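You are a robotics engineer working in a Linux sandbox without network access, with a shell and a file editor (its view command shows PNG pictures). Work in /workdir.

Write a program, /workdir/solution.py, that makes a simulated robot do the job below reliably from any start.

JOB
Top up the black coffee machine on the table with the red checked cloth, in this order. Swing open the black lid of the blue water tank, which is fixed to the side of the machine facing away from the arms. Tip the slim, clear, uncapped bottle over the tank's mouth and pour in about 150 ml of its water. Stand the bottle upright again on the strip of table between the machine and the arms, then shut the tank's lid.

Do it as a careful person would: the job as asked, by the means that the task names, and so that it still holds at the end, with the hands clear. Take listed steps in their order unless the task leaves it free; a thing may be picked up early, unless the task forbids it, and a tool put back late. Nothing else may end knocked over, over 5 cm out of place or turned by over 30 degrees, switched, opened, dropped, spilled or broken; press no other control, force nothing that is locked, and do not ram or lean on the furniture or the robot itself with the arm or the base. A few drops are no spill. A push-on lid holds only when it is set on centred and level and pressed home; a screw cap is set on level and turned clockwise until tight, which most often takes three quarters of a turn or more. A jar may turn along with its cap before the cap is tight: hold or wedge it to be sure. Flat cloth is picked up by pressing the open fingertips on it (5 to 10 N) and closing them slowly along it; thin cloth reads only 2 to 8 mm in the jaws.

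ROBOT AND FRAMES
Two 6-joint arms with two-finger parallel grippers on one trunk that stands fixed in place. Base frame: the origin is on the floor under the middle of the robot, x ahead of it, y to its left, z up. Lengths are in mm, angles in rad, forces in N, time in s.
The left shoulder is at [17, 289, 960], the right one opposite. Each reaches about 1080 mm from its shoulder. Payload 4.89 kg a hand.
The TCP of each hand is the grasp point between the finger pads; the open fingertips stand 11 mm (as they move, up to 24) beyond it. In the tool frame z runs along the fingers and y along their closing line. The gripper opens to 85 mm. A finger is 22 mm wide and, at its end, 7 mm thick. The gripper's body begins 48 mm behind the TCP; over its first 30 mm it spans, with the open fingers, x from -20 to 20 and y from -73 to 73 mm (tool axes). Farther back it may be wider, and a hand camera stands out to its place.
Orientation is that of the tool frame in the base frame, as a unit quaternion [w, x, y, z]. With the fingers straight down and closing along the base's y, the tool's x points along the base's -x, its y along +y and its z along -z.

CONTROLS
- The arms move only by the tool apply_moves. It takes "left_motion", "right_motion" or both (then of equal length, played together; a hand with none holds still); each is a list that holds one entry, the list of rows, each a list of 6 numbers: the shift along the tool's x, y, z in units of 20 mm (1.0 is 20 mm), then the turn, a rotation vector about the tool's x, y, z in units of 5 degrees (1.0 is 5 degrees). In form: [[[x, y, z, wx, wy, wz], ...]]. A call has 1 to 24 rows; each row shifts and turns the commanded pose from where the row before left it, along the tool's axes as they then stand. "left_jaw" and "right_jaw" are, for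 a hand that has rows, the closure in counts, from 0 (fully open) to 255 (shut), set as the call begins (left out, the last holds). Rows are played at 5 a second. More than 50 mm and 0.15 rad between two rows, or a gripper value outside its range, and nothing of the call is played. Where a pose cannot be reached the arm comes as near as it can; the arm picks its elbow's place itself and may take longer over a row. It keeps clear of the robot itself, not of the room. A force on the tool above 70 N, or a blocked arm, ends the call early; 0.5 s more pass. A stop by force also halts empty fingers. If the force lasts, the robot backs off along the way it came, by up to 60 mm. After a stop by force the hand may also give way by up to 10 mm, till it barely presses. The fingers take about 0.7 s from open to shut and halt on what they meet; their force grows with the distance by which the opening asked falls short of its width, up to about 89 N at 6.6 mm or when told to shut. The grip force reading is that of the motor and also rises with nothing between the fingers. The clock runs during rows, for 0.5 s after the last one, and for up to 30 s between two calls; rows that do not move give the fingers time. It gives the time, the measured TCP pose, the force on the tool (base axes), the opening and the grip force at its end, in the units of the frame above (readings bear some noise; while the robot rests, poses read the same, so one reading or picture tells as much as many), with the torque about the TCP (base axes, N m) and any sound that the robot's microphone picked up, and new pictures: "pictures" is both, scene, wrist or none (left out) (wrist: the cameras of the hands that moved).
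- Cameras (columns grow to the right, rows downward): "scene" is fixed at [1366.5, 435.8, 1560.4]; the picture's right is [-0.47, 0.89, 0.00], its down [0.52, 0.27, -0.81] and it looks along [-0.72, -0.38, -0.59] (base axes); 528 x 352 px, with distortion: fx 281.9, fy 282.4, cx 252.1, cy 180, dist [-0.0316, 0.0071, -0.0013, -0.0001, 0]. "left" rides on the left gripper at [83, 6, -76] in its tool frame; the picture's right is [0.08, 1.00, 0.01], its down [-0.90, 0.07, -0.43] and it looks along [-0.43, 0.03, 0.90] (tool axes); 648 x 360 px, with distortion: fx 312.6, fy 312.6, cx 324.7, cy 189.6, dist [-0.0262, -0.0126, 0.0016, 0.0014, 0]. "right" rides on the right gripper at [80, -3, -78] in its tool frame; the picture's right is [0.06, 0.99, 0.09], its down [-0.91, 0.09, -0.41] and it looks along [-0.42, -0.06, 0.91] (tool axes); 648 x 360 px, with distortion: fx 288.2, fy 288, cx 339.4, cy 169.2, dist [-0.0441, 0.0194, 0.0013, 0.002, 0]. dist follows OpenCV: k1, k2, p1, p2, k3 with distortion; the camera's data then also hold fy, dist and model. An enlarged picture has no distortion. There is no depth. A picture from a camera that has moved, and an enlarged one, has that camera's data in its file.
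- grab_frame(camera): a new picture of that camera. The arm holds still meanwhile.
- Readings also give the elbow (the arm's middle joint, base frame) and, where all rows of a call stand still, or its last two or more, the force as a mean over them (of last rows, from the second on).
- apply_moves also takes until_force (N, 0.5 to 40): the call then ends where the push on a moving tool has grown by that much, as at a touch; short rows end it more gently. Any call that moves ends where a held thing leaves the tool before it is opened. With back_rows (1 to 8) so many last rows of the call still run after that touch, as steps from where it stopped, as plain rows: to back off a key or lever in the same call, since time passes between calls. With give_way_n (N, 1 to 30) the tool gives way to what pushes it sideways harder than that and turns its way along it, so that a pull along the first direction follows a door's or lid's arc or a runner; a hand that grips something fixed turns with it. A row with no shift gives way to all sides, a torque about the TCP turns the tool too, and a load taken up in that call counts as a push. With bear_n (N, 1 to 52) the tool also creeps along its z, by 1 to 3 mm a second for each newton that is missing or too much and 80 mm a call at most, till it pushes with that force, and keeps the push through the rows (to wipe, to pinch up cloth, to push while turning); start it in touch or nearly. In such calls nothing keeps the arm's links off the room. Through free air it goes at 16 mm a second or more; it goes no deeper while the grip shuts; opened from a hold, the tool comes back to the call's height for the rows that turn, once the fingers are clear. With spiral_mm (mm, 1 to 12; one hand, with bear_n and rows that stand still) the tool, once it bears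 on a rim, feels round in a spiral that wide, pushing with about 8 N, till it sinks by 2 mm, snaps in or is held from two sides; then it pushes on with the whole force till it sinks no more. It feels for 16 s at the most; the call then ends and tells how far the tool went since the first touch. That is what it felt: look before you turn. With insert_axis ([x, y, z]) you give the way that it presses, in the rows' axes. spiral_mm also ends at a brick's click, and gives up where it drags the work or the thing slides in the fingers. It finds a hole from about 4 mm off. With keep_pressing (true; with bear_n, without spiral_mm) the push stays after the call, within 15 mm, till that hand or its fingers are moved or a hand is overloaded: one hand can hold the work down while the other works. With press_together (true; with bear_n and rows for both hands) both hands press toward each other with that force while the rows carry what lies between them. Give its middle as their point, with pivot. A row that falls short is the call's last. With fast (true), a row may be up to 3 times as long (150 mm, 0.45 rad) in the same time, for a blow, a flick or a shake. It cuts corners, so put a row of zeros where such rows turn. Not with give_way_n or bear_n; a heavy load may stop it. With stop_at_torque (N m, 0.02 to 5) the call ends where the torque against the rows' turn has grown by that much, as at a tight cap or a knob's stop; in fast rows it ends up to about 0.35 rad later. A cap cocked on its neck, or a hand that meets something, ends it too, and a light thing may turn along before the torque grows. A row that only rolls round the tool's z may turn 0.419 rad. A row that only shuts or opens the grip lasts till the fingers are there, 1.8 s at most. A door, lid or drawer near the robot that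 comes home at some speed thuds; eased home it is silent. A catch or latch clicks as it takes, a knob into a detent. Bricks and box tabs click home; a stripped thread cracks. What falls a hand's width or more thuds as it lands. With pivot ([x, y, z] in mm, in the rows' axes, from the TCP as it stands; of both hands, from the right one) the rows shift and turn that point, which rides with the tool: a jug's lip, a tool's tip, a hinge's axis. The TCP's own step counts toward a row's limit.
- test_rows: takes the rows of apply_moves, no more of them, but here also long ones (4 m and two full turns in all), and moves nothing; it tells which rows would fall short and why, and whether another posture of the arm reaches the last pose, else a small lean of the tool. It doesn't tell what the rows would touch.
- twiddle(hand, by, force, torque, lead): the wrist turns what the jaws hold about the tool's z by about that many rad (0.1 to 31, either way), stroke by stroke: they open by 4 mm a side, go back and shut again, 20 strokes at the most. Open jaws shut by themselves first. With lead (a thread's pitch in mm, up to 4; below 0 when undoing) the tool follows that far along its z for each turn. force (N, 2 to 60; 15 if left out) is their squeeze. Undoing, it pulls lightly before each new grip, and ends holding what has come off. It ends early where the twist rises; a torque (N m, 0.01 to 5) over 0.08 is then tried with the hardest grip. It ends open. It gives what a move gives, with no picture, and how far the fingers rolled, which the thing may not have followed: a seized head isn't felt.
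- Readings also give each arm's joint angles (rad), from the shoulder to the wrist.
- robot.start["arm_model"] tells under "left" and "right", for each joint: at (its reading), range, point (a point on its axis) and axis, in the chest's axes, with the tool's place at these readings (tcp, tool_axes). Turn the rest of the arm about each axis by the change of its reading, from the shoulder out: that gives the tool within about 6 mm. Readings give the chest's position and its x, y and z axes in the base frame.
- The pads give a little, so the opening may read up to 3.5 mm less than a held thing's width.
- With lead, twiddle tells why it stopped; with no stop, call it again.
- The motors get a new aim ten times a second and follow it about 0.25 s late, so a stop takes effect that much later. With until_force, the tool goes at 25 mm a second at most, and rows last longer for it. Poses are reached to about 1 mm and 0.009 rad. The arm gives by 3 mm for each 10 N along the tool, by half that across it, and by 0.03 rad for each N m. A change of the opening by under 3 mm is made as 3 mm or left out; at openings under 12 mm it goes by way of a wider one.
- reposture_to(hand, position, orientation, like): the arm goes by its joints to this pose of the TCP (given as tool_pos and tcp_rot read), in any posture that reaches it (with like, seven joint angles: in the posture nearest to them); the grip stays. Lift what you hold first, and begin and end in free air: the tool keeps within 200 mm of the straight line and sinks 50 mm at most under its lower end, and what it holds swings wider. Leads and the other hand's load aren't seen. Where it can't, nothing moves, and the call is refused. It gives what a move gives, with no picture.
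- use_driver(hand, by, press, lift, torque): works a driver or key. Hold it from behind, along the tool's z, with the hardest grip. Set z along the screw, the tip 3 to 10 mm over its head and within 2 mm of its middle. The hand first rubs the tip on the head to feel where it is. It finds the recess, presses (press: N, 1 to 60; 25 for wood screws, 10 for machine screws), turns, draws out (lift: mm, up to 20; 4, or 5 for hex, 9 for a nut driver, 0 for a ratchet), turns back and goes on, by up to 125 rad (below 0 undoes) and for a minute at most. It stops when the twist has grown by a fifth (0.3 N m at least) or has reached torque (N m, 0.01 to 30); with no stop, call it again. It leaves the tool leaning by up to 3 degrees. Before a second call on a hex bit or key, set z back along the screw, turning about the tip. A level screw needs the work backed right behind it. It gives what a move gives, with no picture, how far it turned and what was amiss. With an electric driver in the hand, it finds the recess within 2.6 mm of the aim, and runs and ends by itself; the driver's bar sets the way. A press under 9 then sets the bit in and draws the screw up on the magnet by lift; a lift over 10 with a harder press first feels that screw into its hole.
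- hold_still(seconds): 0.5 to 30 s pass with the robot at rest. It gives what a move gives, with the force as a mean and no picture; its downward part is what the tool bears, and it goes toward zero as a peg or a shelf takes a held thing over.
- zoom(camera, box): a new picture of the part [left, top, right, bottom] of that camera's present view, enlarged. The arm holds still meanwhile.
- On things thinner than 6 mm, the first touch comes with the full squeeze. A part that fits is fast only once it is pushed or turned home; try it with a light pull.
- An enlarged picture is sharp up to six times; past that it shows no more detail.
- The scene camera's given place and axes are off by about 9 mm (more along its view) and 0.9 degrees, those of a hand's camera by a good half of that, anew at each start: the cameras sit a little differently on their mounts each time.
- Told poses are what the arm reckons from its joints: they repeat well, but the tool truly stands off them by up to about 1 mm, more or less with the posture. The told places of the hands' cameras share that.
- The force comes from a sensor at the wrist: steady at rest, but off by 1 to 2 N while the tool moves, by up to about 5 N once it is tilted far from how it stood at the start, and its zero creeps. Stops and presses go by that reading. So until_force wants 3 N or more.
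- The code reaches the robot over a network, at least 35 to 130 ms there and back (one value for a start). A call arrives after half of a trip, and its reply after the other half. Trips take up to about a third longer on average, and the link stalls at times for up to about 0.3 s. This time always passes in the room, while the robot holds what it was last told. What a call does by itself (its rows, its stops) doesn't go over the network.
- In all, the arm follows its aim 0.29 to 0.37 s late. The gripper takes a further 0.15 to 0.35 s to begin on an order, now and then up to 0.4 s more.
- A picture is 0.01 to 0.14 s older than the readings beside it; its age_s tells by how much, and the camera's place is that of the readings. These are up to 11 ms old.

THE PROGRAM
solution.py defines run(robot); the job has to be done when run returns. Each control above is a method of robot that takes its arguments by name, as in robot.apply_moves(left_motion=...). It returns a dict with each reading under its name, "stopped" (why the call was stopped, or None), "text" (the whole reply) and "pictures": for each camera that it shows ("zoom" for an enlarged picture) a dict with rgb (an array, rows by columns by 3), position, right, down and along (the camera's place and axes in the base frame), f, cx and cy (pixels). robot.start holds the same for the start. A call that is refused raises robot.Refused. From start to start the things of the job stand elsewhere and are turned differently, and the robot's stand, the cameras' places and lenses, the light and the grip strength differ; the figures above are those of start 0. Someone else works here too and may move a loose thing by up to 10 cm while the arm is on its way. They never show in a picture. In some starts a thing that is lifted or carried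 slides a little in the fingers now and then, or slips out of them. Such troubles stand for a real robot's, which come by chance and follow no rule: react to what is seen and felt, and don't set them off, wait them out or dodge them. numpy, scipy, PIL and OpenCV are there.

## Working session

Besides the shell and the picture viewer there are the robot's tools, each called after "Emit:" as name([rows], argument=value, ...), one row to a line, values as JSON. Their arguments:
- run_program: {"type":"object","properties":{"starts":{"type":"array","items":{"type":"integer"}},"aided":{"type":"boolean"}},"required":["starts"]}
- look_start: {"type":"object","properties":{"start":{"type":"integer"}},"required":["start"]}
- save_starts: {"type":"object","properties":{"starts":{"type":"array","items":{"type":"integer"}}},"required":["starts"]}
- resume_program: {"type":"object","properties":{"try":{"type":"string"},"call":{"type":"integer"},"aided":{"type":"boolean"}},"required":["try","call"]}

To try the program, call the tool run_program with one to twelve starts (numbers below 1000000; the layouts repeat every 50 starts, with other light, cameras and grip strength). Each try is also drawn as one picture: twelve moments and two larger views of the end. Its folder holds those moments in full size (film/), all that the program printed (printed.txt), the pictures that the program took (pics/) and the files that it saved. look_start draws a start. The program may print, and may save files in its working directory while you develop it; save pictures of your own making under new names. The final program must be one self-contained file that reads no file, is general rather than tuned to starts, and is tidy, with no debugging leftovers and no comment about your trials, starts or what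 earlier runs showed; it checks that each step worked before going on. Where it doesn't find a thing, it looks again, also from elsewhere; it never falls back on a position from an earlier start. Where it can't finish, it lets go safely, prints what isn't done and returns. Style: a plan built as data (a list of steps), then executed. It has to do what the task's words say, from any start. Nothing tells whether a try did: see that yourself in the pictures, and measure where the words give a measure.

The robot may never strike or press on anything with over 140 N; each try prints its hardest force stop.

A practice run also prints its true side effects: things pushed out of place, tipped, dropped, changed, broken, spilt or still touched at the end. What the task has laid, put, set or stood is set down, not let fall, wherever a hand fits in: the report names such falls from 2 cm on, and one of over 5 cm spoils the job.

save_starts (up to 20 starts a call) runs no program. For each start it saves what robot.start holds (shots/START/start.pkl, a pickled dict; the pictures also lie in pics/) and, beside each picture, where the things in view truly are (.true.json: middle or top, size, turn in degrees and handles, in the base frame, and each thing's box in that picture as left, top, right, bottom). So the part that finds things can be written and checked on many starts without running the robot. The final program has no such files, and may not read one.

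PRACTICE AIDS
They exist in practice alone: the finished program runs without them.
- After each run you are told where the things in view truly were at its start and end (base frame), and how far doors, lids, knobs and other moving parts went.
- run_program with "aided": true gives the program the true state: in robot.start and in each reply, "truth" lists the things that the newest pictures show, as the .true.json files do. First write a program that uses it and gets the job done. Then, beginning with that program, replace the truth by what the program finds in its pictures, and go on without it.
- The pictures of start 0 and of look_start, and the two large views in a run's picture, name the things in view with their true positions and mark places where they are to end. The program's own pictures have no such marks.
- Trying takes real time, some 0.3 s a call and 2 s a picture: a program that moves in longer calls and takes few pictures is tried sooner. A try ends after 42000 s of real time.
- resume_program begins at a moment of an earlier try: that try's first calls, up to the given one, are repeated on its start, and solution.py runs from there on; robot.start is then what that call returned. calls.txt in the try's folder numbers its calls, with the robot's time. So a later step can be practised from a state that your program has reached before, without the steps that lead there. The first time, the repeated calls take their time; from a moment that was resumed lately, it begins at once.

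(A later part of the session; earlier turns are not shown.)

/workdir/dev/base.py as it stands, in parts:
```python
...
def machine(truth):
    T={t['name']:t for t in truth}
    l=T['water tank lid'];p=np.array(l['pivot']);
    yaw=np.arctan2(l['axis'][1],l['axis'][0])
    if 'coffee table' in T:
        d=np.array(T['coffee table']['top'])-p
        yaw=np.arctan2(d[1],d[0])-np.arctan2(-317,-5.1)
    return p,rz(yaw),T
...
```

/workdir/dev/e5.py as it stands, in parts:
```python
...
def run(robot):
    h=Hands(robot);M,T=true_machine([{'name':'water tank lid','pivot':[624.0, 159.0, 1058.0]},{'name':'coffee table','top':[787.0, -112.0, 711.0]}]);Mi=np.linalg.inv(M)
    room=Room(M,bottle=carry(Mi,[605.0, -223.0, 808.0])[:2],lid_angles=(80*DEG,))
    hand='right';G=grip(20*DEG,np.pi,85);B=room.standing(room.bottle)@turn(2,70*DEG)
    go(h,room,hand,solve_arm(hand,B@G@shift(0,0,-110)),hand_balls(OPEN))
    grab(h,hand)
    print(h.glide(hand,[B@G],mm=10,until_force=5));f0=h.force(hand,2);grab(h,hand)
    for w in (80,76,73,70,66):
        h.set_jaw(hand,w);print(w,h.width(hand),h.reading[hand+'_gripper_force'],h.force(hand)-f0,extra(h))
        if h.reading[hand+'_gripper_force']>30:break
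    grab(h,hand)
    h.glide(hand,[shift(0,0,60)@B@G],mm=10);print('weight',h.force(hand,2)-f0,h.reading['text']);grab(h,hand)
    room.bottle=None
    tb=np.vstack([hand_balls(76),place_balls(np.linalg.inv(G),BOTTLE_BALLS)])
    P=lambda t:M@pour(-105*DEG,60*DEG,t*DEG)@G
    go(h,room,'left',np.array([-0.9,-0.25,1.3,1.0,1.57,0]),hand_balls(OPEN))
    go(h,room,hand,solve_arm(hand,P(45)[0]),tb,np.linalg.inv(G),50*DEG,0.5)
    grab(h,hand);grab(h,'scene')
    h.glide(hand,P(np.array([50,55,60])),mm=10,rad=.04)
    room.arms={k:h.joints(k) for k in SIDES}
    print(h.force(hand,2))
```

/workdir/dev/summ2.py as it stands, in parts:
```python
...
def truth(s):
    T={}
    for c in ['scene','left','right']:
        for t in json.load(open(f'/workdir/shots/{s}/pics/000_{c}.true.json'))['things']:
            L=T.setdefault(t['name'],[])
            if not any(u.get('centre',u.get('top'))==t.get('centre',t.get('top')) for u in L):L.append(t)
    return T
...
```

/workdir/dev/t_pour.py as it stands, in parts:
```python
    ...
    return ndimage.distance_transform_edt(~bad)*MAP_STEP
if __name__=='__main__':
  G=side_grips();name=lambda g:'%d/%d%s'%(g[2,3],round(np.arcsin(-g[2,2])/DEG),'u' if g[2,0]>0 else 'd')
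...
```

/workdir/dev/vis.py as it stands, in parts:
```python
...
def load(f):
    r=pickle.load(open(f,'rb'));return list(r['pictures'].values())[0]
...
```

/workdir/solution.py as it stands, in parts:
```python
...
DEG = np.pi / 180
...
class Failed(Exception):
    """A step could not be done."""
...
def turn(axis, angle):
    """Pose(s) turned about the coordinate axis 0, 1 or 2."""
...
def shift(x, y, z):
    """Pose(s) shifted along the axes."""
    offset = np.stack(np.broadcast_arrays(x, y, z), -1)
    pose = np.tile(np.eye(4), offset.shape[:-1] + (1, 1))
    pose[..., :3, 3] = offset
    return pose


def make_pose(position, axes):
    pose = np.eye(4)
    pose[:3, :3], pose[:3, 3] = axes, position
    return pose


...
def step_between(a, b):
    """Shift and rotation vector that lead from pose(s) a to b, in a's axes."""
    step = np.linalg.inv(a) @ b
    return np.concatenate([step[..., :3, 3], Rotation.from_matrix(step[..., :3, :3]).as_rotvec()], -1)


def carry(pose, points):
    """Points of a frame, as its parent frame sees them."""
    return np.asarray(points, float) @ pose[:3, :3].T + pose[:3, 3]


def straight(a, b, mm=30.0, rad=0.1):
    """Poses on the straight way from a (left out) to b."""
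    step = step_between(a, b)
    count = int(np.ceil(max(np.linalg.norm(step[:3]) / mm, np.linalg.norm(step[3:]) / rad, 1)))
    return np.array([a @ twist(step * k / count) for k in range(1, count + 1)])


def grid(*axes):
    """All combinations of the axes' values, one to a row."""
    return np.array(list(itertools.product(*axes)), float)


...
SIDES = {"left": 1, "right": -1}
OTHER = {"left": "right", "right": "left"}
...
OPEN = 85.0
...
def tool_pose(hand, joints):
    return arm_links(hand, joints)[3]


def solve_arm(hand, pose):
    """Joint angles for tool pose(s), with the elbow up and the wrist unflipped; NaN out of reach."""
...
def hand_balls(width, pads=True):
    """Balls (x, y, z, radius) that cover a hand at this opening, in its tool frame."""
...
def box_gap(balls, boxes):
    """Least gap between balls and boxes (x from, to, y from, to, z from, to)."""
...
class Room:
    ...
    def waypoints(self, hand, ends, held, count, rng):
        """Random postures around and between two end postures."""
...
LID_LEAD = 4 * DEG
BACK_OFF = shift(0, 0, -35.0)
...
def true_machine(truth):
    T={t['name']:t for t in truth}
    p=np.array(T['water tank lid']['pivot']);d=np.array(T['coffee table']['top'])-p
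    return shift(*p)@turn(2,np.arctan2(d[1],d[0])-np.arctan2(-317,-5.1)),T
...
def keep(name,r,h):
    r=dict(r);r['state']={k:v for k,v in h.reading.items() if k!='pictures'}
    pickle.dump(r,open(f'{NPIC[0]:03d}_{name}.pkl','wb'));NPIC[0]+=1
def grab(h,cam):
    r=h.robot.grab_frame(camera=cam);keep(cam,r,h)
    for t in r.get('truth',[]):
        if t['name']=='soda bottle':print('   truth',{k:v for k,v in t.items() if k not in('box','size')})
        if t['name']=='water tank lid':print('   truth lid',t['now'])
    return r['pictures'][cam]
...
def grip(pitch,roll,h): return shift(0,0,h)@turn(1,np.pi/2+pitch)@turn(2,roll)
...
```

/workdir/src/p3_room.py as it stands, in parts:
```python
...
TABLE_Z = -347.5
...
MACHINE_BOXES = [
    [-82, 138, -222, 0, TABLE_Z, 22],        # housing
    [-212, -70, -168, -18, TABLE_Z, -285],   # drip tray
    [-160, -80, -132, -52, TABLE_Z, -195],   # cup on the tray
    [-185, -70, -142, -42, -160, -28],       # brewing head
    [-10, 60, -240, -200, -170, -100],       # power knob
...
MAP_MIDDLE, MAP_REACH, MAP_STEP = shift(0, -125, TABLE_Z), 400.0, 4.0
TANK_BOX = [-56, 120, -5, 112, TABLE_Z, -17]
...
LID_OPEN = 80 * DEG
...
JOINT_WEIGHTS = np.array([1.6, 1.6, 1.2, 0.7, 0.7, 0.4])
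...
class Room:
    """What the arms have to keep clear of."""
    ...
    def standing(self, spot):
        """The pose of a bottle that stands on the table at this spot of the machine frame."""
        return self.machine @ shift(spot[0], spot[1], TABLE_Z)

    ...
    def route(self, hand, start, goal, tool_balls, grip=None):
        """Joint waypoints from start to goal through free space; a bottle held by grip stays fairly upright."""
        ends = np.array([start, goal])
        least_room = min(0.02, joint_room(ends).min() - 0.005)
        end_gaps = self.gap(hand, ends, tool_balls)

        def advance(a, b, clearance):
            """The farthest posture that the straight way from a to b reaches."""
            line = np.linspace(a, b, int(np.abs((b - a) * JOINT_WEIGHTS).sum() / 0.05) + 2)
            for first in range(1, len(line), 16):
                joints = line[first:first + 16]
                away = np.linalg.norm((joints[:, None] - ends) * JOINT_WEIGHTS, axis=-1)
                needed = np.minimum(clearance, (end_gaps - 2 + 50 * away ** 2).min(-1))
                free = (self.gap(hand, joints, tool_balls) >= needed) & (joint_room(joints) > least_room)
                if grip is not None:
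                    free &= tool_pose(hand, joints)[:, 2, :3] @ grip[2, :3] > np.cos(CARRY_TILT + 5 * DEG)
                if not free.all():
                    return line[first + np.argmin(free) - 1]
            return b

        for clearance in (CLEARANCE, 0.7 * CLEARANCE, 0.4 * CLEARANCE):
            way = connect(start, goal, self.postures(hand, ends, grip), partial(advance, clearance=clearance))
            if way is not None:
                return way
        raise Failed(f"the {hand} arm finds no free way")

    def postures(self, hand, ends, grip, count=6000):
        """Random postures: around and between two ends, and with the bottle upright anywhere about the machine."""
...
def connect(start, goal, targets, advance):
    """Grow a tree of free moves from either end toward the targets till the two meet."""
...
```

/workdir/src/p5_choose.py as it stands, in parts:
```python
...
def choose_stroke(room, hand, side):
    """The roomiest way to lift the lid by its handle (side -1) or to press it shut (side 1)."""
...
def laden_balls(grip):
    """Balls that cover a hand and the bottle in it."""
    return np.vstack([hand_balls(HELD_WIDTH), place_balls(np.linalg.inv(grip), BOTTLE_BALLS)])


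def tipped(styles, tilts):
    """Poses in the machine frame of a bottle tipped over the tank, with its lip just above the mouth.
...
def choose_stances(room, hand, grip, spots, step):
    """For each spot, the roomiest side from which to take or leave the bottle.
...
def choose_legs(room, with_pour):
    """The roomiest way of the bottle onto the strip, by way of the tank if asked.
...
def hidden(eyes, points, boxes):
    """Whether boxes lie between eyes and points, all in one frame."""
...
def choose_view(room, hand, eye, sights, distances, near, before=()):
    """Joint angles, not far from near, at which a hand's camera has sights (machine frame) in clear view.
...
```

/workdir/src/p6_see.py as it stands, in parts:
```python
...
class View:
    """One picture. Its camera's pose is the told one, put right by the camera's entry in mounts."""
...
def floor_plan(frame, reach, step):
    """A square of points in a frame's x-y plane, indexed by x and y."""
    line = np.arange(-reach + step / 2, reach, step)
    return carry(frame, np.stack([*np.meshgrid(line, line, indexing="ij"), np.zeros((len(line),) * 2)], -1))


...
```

```bash
cd /workdir && python3 - <<'EOF'
s=open('src/p3_room.py').read()
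s=s.replace('''            way = connect(start, goal, self.postures(hand, ends, grip), partial(advance, clearance=clearance))
            if way is not None:
                return way
''','''            ways = (connect(start, goal, self.postures(hand, ends, grip), partial(advance, clearance=clearance))
                    for _ in range(3))
            ways = list(itertools.takewhile(bool, ways))
            if ways:
                return min(ways, key=lambda way: np.linalg.norm(np.diff(way, axis=0) * JOINT_WEIGHTS, axis=1).sum())
''')
open('src/p3_room.py','w').write(s)
EOF
cat > src/p4_hands.py <<'EOF'


# ---------------------------------------------------------------- driving the robot

ROW_UNITS = np.array([20.0] * 3 + [5 * DEG] * 3)
SHUT = 0.0


class Hands:
    """The robot's controls in terms of poses."""

    def __init__(self, robot):
        self.robot = robot
        self.reading = robot.start
        self.aim = {hand: self.pose(hand) for hand in SIDES}

    def pose(self, hand):
        w, x, y, z = self.reading[hand + "_tcp_rot"]
        return make_pose(self.reading[hand + "_tool_pos"], Rotation.from_quat([x, y, z, w]).as_matrix())

    def joints(self, hand):
        return np.delete(np.array(self.reading[hand + "_joint angles"], float), 2)

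    def width(self, hand):
        return self.reading[hand + "_width"]

    def force(self, hand, seconds=0.5):
        """The mean force on a hand at rest."""
        self.reading = self.robot.hold_still(seconds=seconds)
        return np.array(self.reading[hand + "_mean force"])

    def follow(self, hand, poses, **options):
        """Play one row for each pose; returns why the robot stopped early, or None."""
        for part in np.array_split(poses, -(-len(poses) // 24)):
            rows = step_between(np.concatenate([[self.aim[hand]], part[:-1]]), part) / ROW_UNITS
            motion = {hand + "_motion": [rows.tolist()]}
            if "fall short" in self.robot.test_rows(**motion)["text"]:
                raise Failed(f"the {hand} arm cannot go the way that was planned")
            self.reading = self.robot.apply_moves(**motion, **options)
            stopped = self.reading["stopped"]
            if not stopped and "out of reach" in self.reading["text"]:
                stopped = "out of reach"
            self.aim[hand] = self.pose(hand) if stopped else part[-1]
            if stopped:
                return stopped
        return None

    def glide(self, hand, goals, mm=25.0, rad=0.08, **options):
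        """Go straight from goal to goal, by at most mm and rad a row."""
        corners = [self.aim[hand], *goals]
        poses = np.concatenate([straight(a, b, mm, rad) for a, b in zip(corners, corners[1:])])
        return self.follow(hand, poses, **options)

    def swing(self, hand, waypoints, pace=1.0):
        """Go from waypoint to waypoint by the joints, easing in and out of every call."""
        self.aim[hand] = self.pose(hand)
        for a, b in zip(waypoints, waypoints[1:]):
            fine = tool_pose(hand, np.linspace(a, b, 400))
            steps = step_between(fine[:-1], fine[1:])
            effort = np.maximum(np.linalg.norm(steps[:, :3], axis=1) / 38, np.linalg.norm(steps[:, 3:], axis=1) / 0.115)
            effort = np.r_[0, np.cumsum(np.maximum(effort, np.abs(b - a).max() / 399 / 0.13))] / pace
            calls = int(effort[-1] / 21) + 1
            count = int(effort[-1] / calls) + 3
            speed = np.tile(np.minimum(np.minimum(np.arange(count) + 1, count - np.arange(count)), 3), calls)
            share = np.interp(np.cumsum(speed) / speed.sum() * effort[-1], effort, np.linspace(0, 1, 400))
            for poses in np.split(tool_pose(hand, a + share[:, None] * (b - a)), calls):
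                stopped = self.follow(hand, poses)
                if stopped or np.linalg.norm(step_between(self.pose(hand), poses[-1])[:3]) > 12:
                    raise Failed(f"the {hand} arm did not get through: {stopped or 'it is off its way'}")

    def set_jaw(self, hand, width):
        counts = int(np.clip(round(255 * (1 - width / OPEN)), 0, 255))
        self.reading = self.robot.apply_moves(**{hand + "_motion": [[[0.0] * 6] * 3], hand + "_jaw": counts})
EOF
cat > dev/j1.py <<'EOF'

import pickle,time
np.set_printoptions(suppress=True,linewidth=200,precision=2)
class Job:
    def __init__(self, robot):
        self.robot, self.hands = robot, Hands(robot)
        self.mounts = {camera: np.zeros(6) for camera in robot.start["pictures"]}
        self.views = [View(hand, robot.start["pictures"][hand], self.mounts) for hand in SIDES]
        self.eyes = {view.camera: np.linalg.inv(self.hands.pose(view.camera)) @ view.told for view in self.views}
        self.truth={t['name']:t for t in robot.start['truth']};self.n=0
        for c in robot.start['pictures']:self.keep('start',c,robot.start['pictures'][c])
    def keep(self,tag,cam,pic,**more):
        pickle.dump(dict(tag=tag,camera=cam,picture=pic,truth=dict(self.truth),reading={k:v for k,v in self.hands.reading.items() if k not in('pictures','truth')},**more),open(f'{self.n:03d}_{tag}_{cam}.pkl','wb'));self.n+=1
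    def look(self,cam,tag,**more):
        r=self.robot.grab_frame(camera=cam);self.truth.update({t['name']:t for t in r['truth']});self.keep(tag,cam,r['pictures'][cam],**more)
        return View(cam,r['pictures'][cam],self.mounts)
    def go(self,hand,q,grip=None):
        h=self.hands;self.room.arms={k:h.joints(k) for k in SIDES}
        if np.abs(q-h.joints(hand)).max()<0.03:return
        w=self.room.route(hand,solve_arm(hand,h.pose(hand)),q,hand_balls(min(h.width(hand),OPEN)) if grip is None else laden_balls(grip),grip)
        h.swing(hand,w,1 if grip is None else .6)
    def survey(self):
        T=self.truth;p=np.array(T['water tank lid']['pivot']);d=np.array(T['coffee table']['top'])-p
        M=shift(*p)@turn(2,np.arctan2(d[1],d[0])-np.arctan2(-317,-5.1))
        room=self.room=Room(M,bottle=carry(np.linalg.inv(M),T['soda bottle']['centre'])[:2])
        sights=grid(np.linspace(-230,230,6),np.linspace(-350,100,6),[TABLE_Z]);sights=sights[box_gap(np.pad(sights,((0,0),(0,1)))[:,None],MACHINE_BOXES+[TANK_BOX])>10]
        for hand in SIDES:
            first=[v for v in self.views if v.camera==hand][0]
            seen=sights[~hidden(carry(np.linalg.inv(M),first.pose[:3,3]),sights,MACHINE_BOXES+[TANK_BOX])]
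            self.go(OTHER[hand],PARKED)
            for k in range(4):
                room.arms={k:self.hands.joints(k) for k in SIDES}
                self.go(hand,choose_view(room,hand,self.eyes[hand],seen,(450,700),self.hands.joints(hand),[v.pose for v in self.views if v.camera==hand]))
                self.views.append(self.look(hand,'survey'))
        pts=floor_plan(MAP_MIDDLE,MAP_REACH,MAP_STEP)
        room.clutter=ndimage.distance_transform_edt(~((pts[...,0]>-50)&(pts[...,0]<170)&(pts[...,1]>-330)&(pts[...,1]<-200)|(pts[...,0]>130)&(pts[...,0]<280)&(np.abs(pts[...,1]+40)<35)))*MAP_STEP
    def begin_stroke(self,side,angle):
        h=self.hands;st=max((choose_stroke(self.room,hand,side) for hand in SIDES),key=lambda s:s.merit);print(st)
        self.go(OTHER[st.hand],PARKED);h.set_jaw(st.hand,SHUT)
        p=st.poses(self.room.machine,angle)[0]
        self.go(st.hand,solve_arm(st.hand,p@BACK_OFF))
        if h.glide(st.hand,[p],mm=5,until_force=6):raise Failed('in the way')
        self.look(st.hand,'lid')
        return st
    def sweep(self,st,a,b,step,**kw):
        r=self.hands.glide(st.hand,st.poses(self.room.machine,np.linspace(a,b,int(np.ceil(abs(b-a)/step))+1)[1:]*DEG),mm=10,**kw)
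        A=np.arange(-10,95,.25);k=np.linalg.norm(st.poses(self.room.machine,A*DEG)[:,:3,3]-self.hands.pose(st.hand)[:3,3],axis=1).argmin()
        return r,A[k]
    def open_lid(self):
        h=self.hands;st=self.begin_stroke(-1,-LID_LEAD);hand=st.hand;f0=h.force(hand);o=[]
        for a in np.arange(-3,12,1.5):
            r,b=self.sweep(st,a,a+1.5,.75);t=h.reading['text'];f=h.force(hand)-f0;o.append('%.1f:%.1f %.0f/%.0f%s'%(a+1.5,b,f[2],np.linalg.norm(f),' heard' if 'heard' in t else ''))
            if r or np.linalg.norm(f)>58:print(o);raise Failed('stuck')
        print(o)
        print(self.sweep(st,12,70,2,until_force=15));r,a=self.sweep(st,70,88,.75,until_force=6);print(bool(r),a)
        p=st.poses(self.room.machine,(a-4)*DEG)[0];h.glide(hand,[p,p@BACK_OFF],mm=8);self.look(hand,'lid');print('lid',self.truth['water tank lid']['now'])
        self.room.lid_angles=(LID_OPEN,)
        self.go(hand,PARKED);h.set_jaw(hand,OPEN)
    def shut_lid(self):
        h=self.hands;st=self.begin_stroke(1,LID_OPEN+LID_LEAD);hand=st.hand;o=[]
        print(self.sweep(st,83,6,2,until_force=15));f0=h.force(hand)
        for a in np.arange(6,-12,-1):
            r,b=self.sweep(st,a,a-1,.5);t=h.reading['text'];f=h.force(hand)-f0;t+=h.reading['text'];o.append('%.1f:%.1f %.0f/%.0f'%(a-1,b,f[2],np.linalg.norm(f)))
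            if 'click' in t or r or np.linalg.norm(f)>56:break
        print(o,'click' in t)
        p=st.poses(self.room.machine,4*DEG)[0];h.glide(hand,[p,p@BACK_OFF],mm=8);self.look(hand,'lid')
        self.room.lid_angles=(0,);self.go(hand,PARKED)
    def inhand(self,leg,tag):
        self.look(leg.hand,tag,grip=leg.grip);b=self.truth['soda bottle'];B=self.hands.pose(leg.hand)@np.linalg.inv(leg.grip)
        return '%s %s/%.1f w%.1f'%((carry(np.linalg.inv(B),b['centre'])-[0,0,97.5]).round(1),b['tilt'],np.arccos(B[2,2])/DEG,self.hands.width(leg.hand))
    def bottle(self):
        h=self.hands;room=self.room
        for leg in choose_legs(room,True):
            hand=leg.hand;print(hand,leg.grip[2],leg.spot,leg.tipping)
            self.go(OTHER[hand],PARKED)
            def stance(spot):
                _,sp,q=choose_stances(replace(room,bottle=None),hand,leg.grip,np.array([spot]),3*DEG);return room.standing(spot)@turn(2,sp[0])@leg.grip,q[0]
            def spot(): 
                b=carry(np.linalg.inv(room.machine),self.truth['soda bottle']['centre'])[:2]
                if np.abs(b-room.bottle).max()>4:print('MOVED',room.bottle,b,self.n)
                room.bottle=b
            p,q=stance(room.bottle)
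            self.go(hand,choose_view(room,hand,self.eyes[hand],grid([room.bottle[0]],[room.bottle[1]],TABLE_Z+np.array([5,95,190])),(380,450),q));self.look(hand,'far');spot()
            for k in range(3):
                p,q=stance(room.bottle);b=room.bottle
                self.go(hand,solve_arm(hand,p@STAND_OFF));self.look(hand,'near');spot()
                if np.abs(b-room.bottle).max()<2:break
            h.aim[hand]=h.pose(hand)
            h.glide(hand,[p@shift(0,0,-50)],mm=10);self.look(hand,'near');spot()
            h.glide(hand,[p],mm=5,until_force=5);self.look(hand,'at');spot()
            h.set_jaw(hand,72);print('grip',h.width(hand),h.reading[hand+'_gripper_force']);f0=h.force(hand)
            r=h.glide(hand,[LIFT@p],mm=10);print(r,'weight',h.force(hand)-f0,self.inhand(leg,'held'))
            if leg.tipping is not None:
                P=lambda t:room.machine@tipped(leg.tipping,np.atleast_1d(t)*DEG)@leg.grip
                def tip(a,b,step=3):
                    r=h.follow(hand,P(np.linspace(a,b,int(np.ceil(abs(b-a)/step))+1)[1:]))
                    if r:print(r)
                def levels():
                    tip(72,45);o=self.inhand(leg,'level');tip(45,60);self.inhand(leg,'level');tip(60,72);self.inhand(leg,'level');return o
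                self.go(hand,solve_arm(hand,P(45)[0]),leg.grip);tip(45,72);print(levels())
                for t,sec in [(88,3),(91,3),(93,3),(95,3)]:
                    f0=h.force(hand,1);t0=h.reading['t']
                    tip(72,t-4);tip(t-4,t,1);h.force(hand,sec);real=np.arccos((h.pose(hand)@np.linalg.inv(leg.grip))[2,2])/DEG;tip(t,72);h.force(hand,.5)
                    f=h.force(hand,1)-f0;print('POUR',t,round(real,2),sec,f*102,round(h.reading['t']-t0,1),levels())
                tip(72,45)
            room.bottle=None
            p,q=stance(leg.spot);self.go(hand,q,leg.grip);print(self.inhand(leg,'held'))
            r=h.glide(hand,[shift(0,0,-12)@p],mm=2,until_force=4);print('down',bool(r),h.pose(hand)[2,3]-p[2,3])
            h.set_jaw(hand,OPEN);h.glide(hand,[h.aim[hand]@STAND_OFF],mm=8);room.bottle=leg.spot;self.look(hand,'near');spot()
def run(robot):
    j=Job(robot);j.survey();j.open_lid();j.bottle();j.shut_lid()
EOF
sed -i 's/            r=h.glide(hand,\[LIFT@p\],mm=10)/            room.bottle=None;r=h.glide(hand,[LIFT@p],mm=10)/' dev/j1.py
cat src/p*.py dev/j1.py > solution.py
```

```text
(no output)
```

Emit:
run_program(starts=[7,9], aided=true)

```text
start 7: the program ran to its end; ended at 363 s after 283 calls; force stops 0; side effects: none; picture: runs/015_start7/film.png
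truly, at the start (base frame, mm): water tank lid middle [777.0, -72.0, 1067.0], turned to 15.1 degrees (shut 0.0, open 80.0); soda bottle middle [405.0, 152.0, 809.0], turned 121.0 degrees; coffee machine water tank middle [772.0, -72.0, 914.0], turned 175.0 degrees; coffee table top [407.0, -1.0, 711.0], turned 85.0 degrees; wooden stirrer middle [535.0, -83.0, 1144.0], turned -95.0 degrees; sugar sachet middle [534.0, -76.0, 1140.0], turned -92.0 degrees; sugar sachet middle [533.0, -79.0, 1134.0], turned -96.0 degrees; wooden stirrer middle [547.0, -84.0, 1144.0], turned -95.0 degrees; sugar sachet middle [533.0, -87.0, 1128.0], turned -94.0 degrees; sugar sachet middle [533.0, -83.0, 1122.0], turned -92.0 degrees; wooden stirrer middle [559.0, -85.0, 1144.0], turned -95.0 degrees; sugar sachet middle [533.0, -81.0, 1116.0], turned -92.0 degrees; sugar sachet middle [532.0, -89.0, 1110.0], turned -95.0 degrees; sugar sachet middle [532.0, -94.0, 1104.0], turned -95.0 degrees; wooden stirrer middle [571.0, -86.0, 1144.0], turned -95.0 degrees; sugar sachet middle [572.0, -95.0, 1140.0], turned -98.0 degrees
truly, at the end (base frame, mm): water tank lid middle [777.0, -72.0, 1052.0], turned to -0.0 degrees (shut 0.0, open 80.0); soda bottle middle [397.0, 140.0, 809.0], turned 129.0 degrees; coffee machine water tank middle [772.0, -72.0, 914.0], turned 175.0 degrees; coffee table top [407.0, -1.0, 711.0], turned 85.0 degrees
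truly, parts that move: water tank lid turns from 0 (shut) to 80 (open) degrees: 15.1 at the start, -0 to 80 on the way, -0 at the end; small coffee button slides from 0 (shut) to 4 (open) mm: -0 at the start, -0 to -0 on the way, -0 at the end; capsule flap turns from 0 (shut) to 85 (open) degrees: -0 at the start, -0 to -0 on the way, -0 at the end; large coffee button slides from 0 (shut) to 4 (open) mm: -0 at the start, -0 to -0 on the way, -0 at the end; hot water button slides from 0 (shut) to 4 (open) mm: -0 at the start, -0 to -0 on the way, -0 at the end; coffee machine power switch turns from 0 (shut) to 90 (open) degrees: 90 at the start, 90 to 90 on the way, 90 at the end; used capsule drawer slides from 0 (shut) to 100 (open) mm: 0 at the start, 0 to 0 on the way, 0 at the end
Stroke(merit=np.float64(0.29622344428638364), style=array([33.57,  1.33,  0.24,  0.28, -0.01]), hand='right', side=-1)
['-1.5:-1.0 0/1', '0.0:0.2 0/0', '1.5:1.8 0/0', '3.0:3.5 0/1', '4.5:4.8 0/0', '6.0:6.5 0/0', '7.5:7.8 0/0', '9.0:9.2 0/1', '10.5:10.8 0/1', '12.0:12.2 -0/0']
(None, np.float64(70.5))
True 80.75
lid 80.0
left [ 0.95  0.   -0.33 75.  ] [-157.27 -332.75] [-1.41  0.19  1.52  0.4 ]
grip 78.7 31.5
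None weight [ 0.21 -0.16 -3.98] [ 1.5 -0.2  0.4] 0/0.3 w78.7
[ 0.5 -0.4 -0.4] 45/44.7 w78.1
POUR 88 87.92 3 [ 22.44  -5.1  -16.32] 11.6 [ 0.1 -0.1 -0.3] 45/44.9 w78.1
POUR 91 90.69 3 [ 3.06 36.72 44.88] 12.7 [-1.   0.5 -0.5] 45/44.7 w76.4
POUR 93 92.71 3 [ 26.52   9.18 -44.88] 12.2 [-1.2 -0.  -0.5] 45/44.6 w76.4
POUR 95 94.44 3 [ 44.88 -22.44   8.16] 12.5 [-1.1 -0.3 -0.4] 45/44.8 w76.4
[  1.6  -0.4 -16.2] 7/0.2 w75.9
down True 19.399999999999977
MOVED [-157.27 -332.75] [-144.59 -339.62] 35
Stroke(merit=np.float64(0.42685360015798296), style=array([34.  ,  1.28,  0.6 , -0.2 ,  3.19]), hand='right', side=1)
(None, np.float64(6.25))
['5.0:5.0 -0/0', '4.0:4.2 0/0', '3.0:3.0 -0/0', '2.0:2.2 -0/0', '1.0:2.0 3/3', '0.0:1.8 8/8', '-1.0:1.8 11/11', '-2.0:1.5 16/16', '-3.0:1.2 20/21', '-4.0:1.0 25/25', '-5.0:1.0 28/29', '-6.0:0.8 34/34', '-7.0:0.5 37/37', '-8.0:0.5 43/44', '-9.0:0.2 48/49', '-10.0:-1.2 44/46'] True

start 9: the program ran to its end; ended at 365 s after 267 calls; force stops 0; side effects: none; picture: runs/015_start9/film.png
truly, at the start (base frame, mm): water tank lid middle [680.0, 196.0, 1079.0], turned to 12.0 degrees (shut 0.0, open 80.0); soda bottle middle [717.0, -143.0, 823.0], turned -26.0 degrees; coffee machine water tank middle [682.0, 191.0, 929.0], turned -58.0 degrees; coffee table top [849.0, -141.0, 726.0], turned -148.0 degrees; paper cup middle [683.0, 56.0, 1241.0], turned 175.0 degrees; paper cup middle [683.0, 56.0, 1206.0], turned 175.0 degrees; paper cup middle [683.0, 56.0, 1172.0], turned 175.0 degrees; capsule flap middle [626.0, -16.0, 1035.0], turned to -0.0 degrees (shut 0.0, open 85.0); paper cup middle [683.0, 56.0, 1137.0], turned 175.0 degrees; paper cup middle [746.0, 101.0, 1241.0], turned 175.0 degrees; paper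 cup middle [746.0, 101.0, 1206.0], turned 175.0 degrees; paper cup middle [739.0, -33.0, 1137.0], turned 175.0 degrees; paper cup middle [746.0, 101.0, 1172.0], turned 175.0 degrees; paper cup middle [746.0, 101.0, 1137.0], turned 175.0 degrees; small coffee button middle [718.0, -70.0, 1036.0], slid to -0.0 (shut 0.0, open 4.0); large coffee button middle [718.0, -70.0, 996.0], slid to -0.0 (shut 0.0, open 4.0)
truly, at the end (base frame, mm): water tank lid middle [680.0, 196.0, 1067.0], turned to 0.0 degrees (shut 0.0, open 80.0); soda bottle middle [752.0, -202.0, 823.0], turned -48.0 degrees; coffee machine water tank middle [682.0, 191.0, 929.0], turned -58.0 degrees; coffee table top [849.0, -141.0, 726.0], turned -148.0 degrees
truly, parts that move: water tank lid turns from 0 (shut) to 80 (open) degrees: 12 at the start, 0 to 80 on the way, 0 at the end; capsule flap turns from 0 (shut) to 85 (open) degrees: -0 at the start, -0 to -0 on the way, -0 at the end; small coffee button slides from 0 (shut) to 4 (open) mm: -0 at the start, -0 to -0 on the way, -0 at the end; large coffee button slides from 0 (shut) to 4 (open) mm: -0 at the start, -0 to -0 on the way, -0 at the end; hot water button slides from 0 (shut) to 4 (open) mm: -0 at the start, -0 to -0 on the way, -0 at the end; used capsule drawer slides from 0 (shut) to 100 (open) mm: 0 at the start, 0 to 0 on the way, 0 at the end; coffee machine power switch turns from 0 (shut) to 90 (open) degrees: 90 at the start, 90 to 90 on the way, 90 at the end
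Stroke(merit=np.float64(0.6492817065097006), style=array([-33.17,  -1.18,   0.02,  -0.22,   0.05]), hand='left', side=-1)
['-1.5:-1.2 0/1', '0.0:0.0 -0/1', '1.5:1.5 -0/0', '3.0:3.2 -0/1', '4.5:4.8 0/1', '6.0:6.2 -0/1', '7.5:8.0 0/1', '9.0:9.2 0/1', '10.5:10.8 0/1', '12.0:12.2 -1/1']
(None, np.float64(69.5))
True 80.25
lid 80.0
right [ -0.95   0.    -0.33 105.  ] [-120. -317.] [-1.44 -0.12  1.11  0.04]
grip 78.0 31.5
None weight [ 0.57 -0.1  -4.22] [ 1.5  1.  -1.1] 0/0.2 w78.0
[ 1.   0.1 -1.7] 46/45.3 w78.0
POUR 88 88.24 3 [ 48.96  15.3  -76.5 ] 11.4 [ 0.9  0.5 -0.8] 45/45.0 w78.0
POUR 91 91.2 3 [-61.2  -80.58 -17.34] 11.7 [ 0.2  1.  -1.4] 45/45.0 w78.0
POUR 93 93.16 3 [-21.42 -31.62 -72.42] 11.9 [ 1.1  0.2 -1.9] 45/45.2 w78.0
POUR 95 95.42 3 [ 22.44 -34.68  70.38] 12.3 [ 1.1  0.3 -1.8] 45/45.0 w78.0
[ 1.   1.1 -0.9] 0/0.3 w78.0
down True 0.6000000000000227
Stroke(merit=np.float64(0.8920951161849663), style=array([-33.66,  -0.06,   0.33,  -0.35,   1.57]), hand='left', side=1)
(None, np.float64(6.0))
['5.0:5.2 -0/0', '4.0:3.8 -0/0', '3.0:3.0 -0/0', '2.0:2.2 -0/0', '1.0:1.5 2/2', '0.0:0.8 6/6', '-1.0:0.2 8/9', '-2.0:-1.0 9/9'] True
```

```bash
cd /workdir && cat > dev/show.py <<'EOF'
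import sys,pickle,cv2,numpy as np
def tile(ims,cols,out,sc=1):
    H=max(i.shape[0] for i in ims);W=max(i.shape[1] for i in ims)
    ims=[np.pad(i,((0,H-i.shape[0]),(0,W-i.shape[1]),(0,0))) for i in ims];ims+=[ims[0]*0]*(-len(ims)%cols)
    im=np.vstack([np.hstack(ims[i:i+cols]) for i in range(0,len(ims),cols)]).clip(0,255).astype(np.uint8)
    cv2.imwrite(out,cv2.resize(im,None,fx=sc,fy=sc,interpolation=cv2.INTER_AREA if sc<1 else cv2.INTER_CUBIC))
if __name__=='__main__':
    ims=[]
    for f in sys.argv[4:]:
        im=pickle.load(open(f,'rb'))['picture']['rgb'][...,::-1].copy();cv2.putText(im,'/'.join(f.split('/')[-2:])[:-4],(2,14),0,.5,(0,255,0),1);ims.append(im)
    tile(ims,int(sys.argv[2]),sys.argv[1],float(sys.argv[3]))
EOF
python3 dev/show.py pics/a.png 3 0.85 runs/015_start7/*level*.pkl; python3 dev/show.py pics/b.png 3 0.85 runs/015_start9/*level*.pkl
```

```text
(no output)
```

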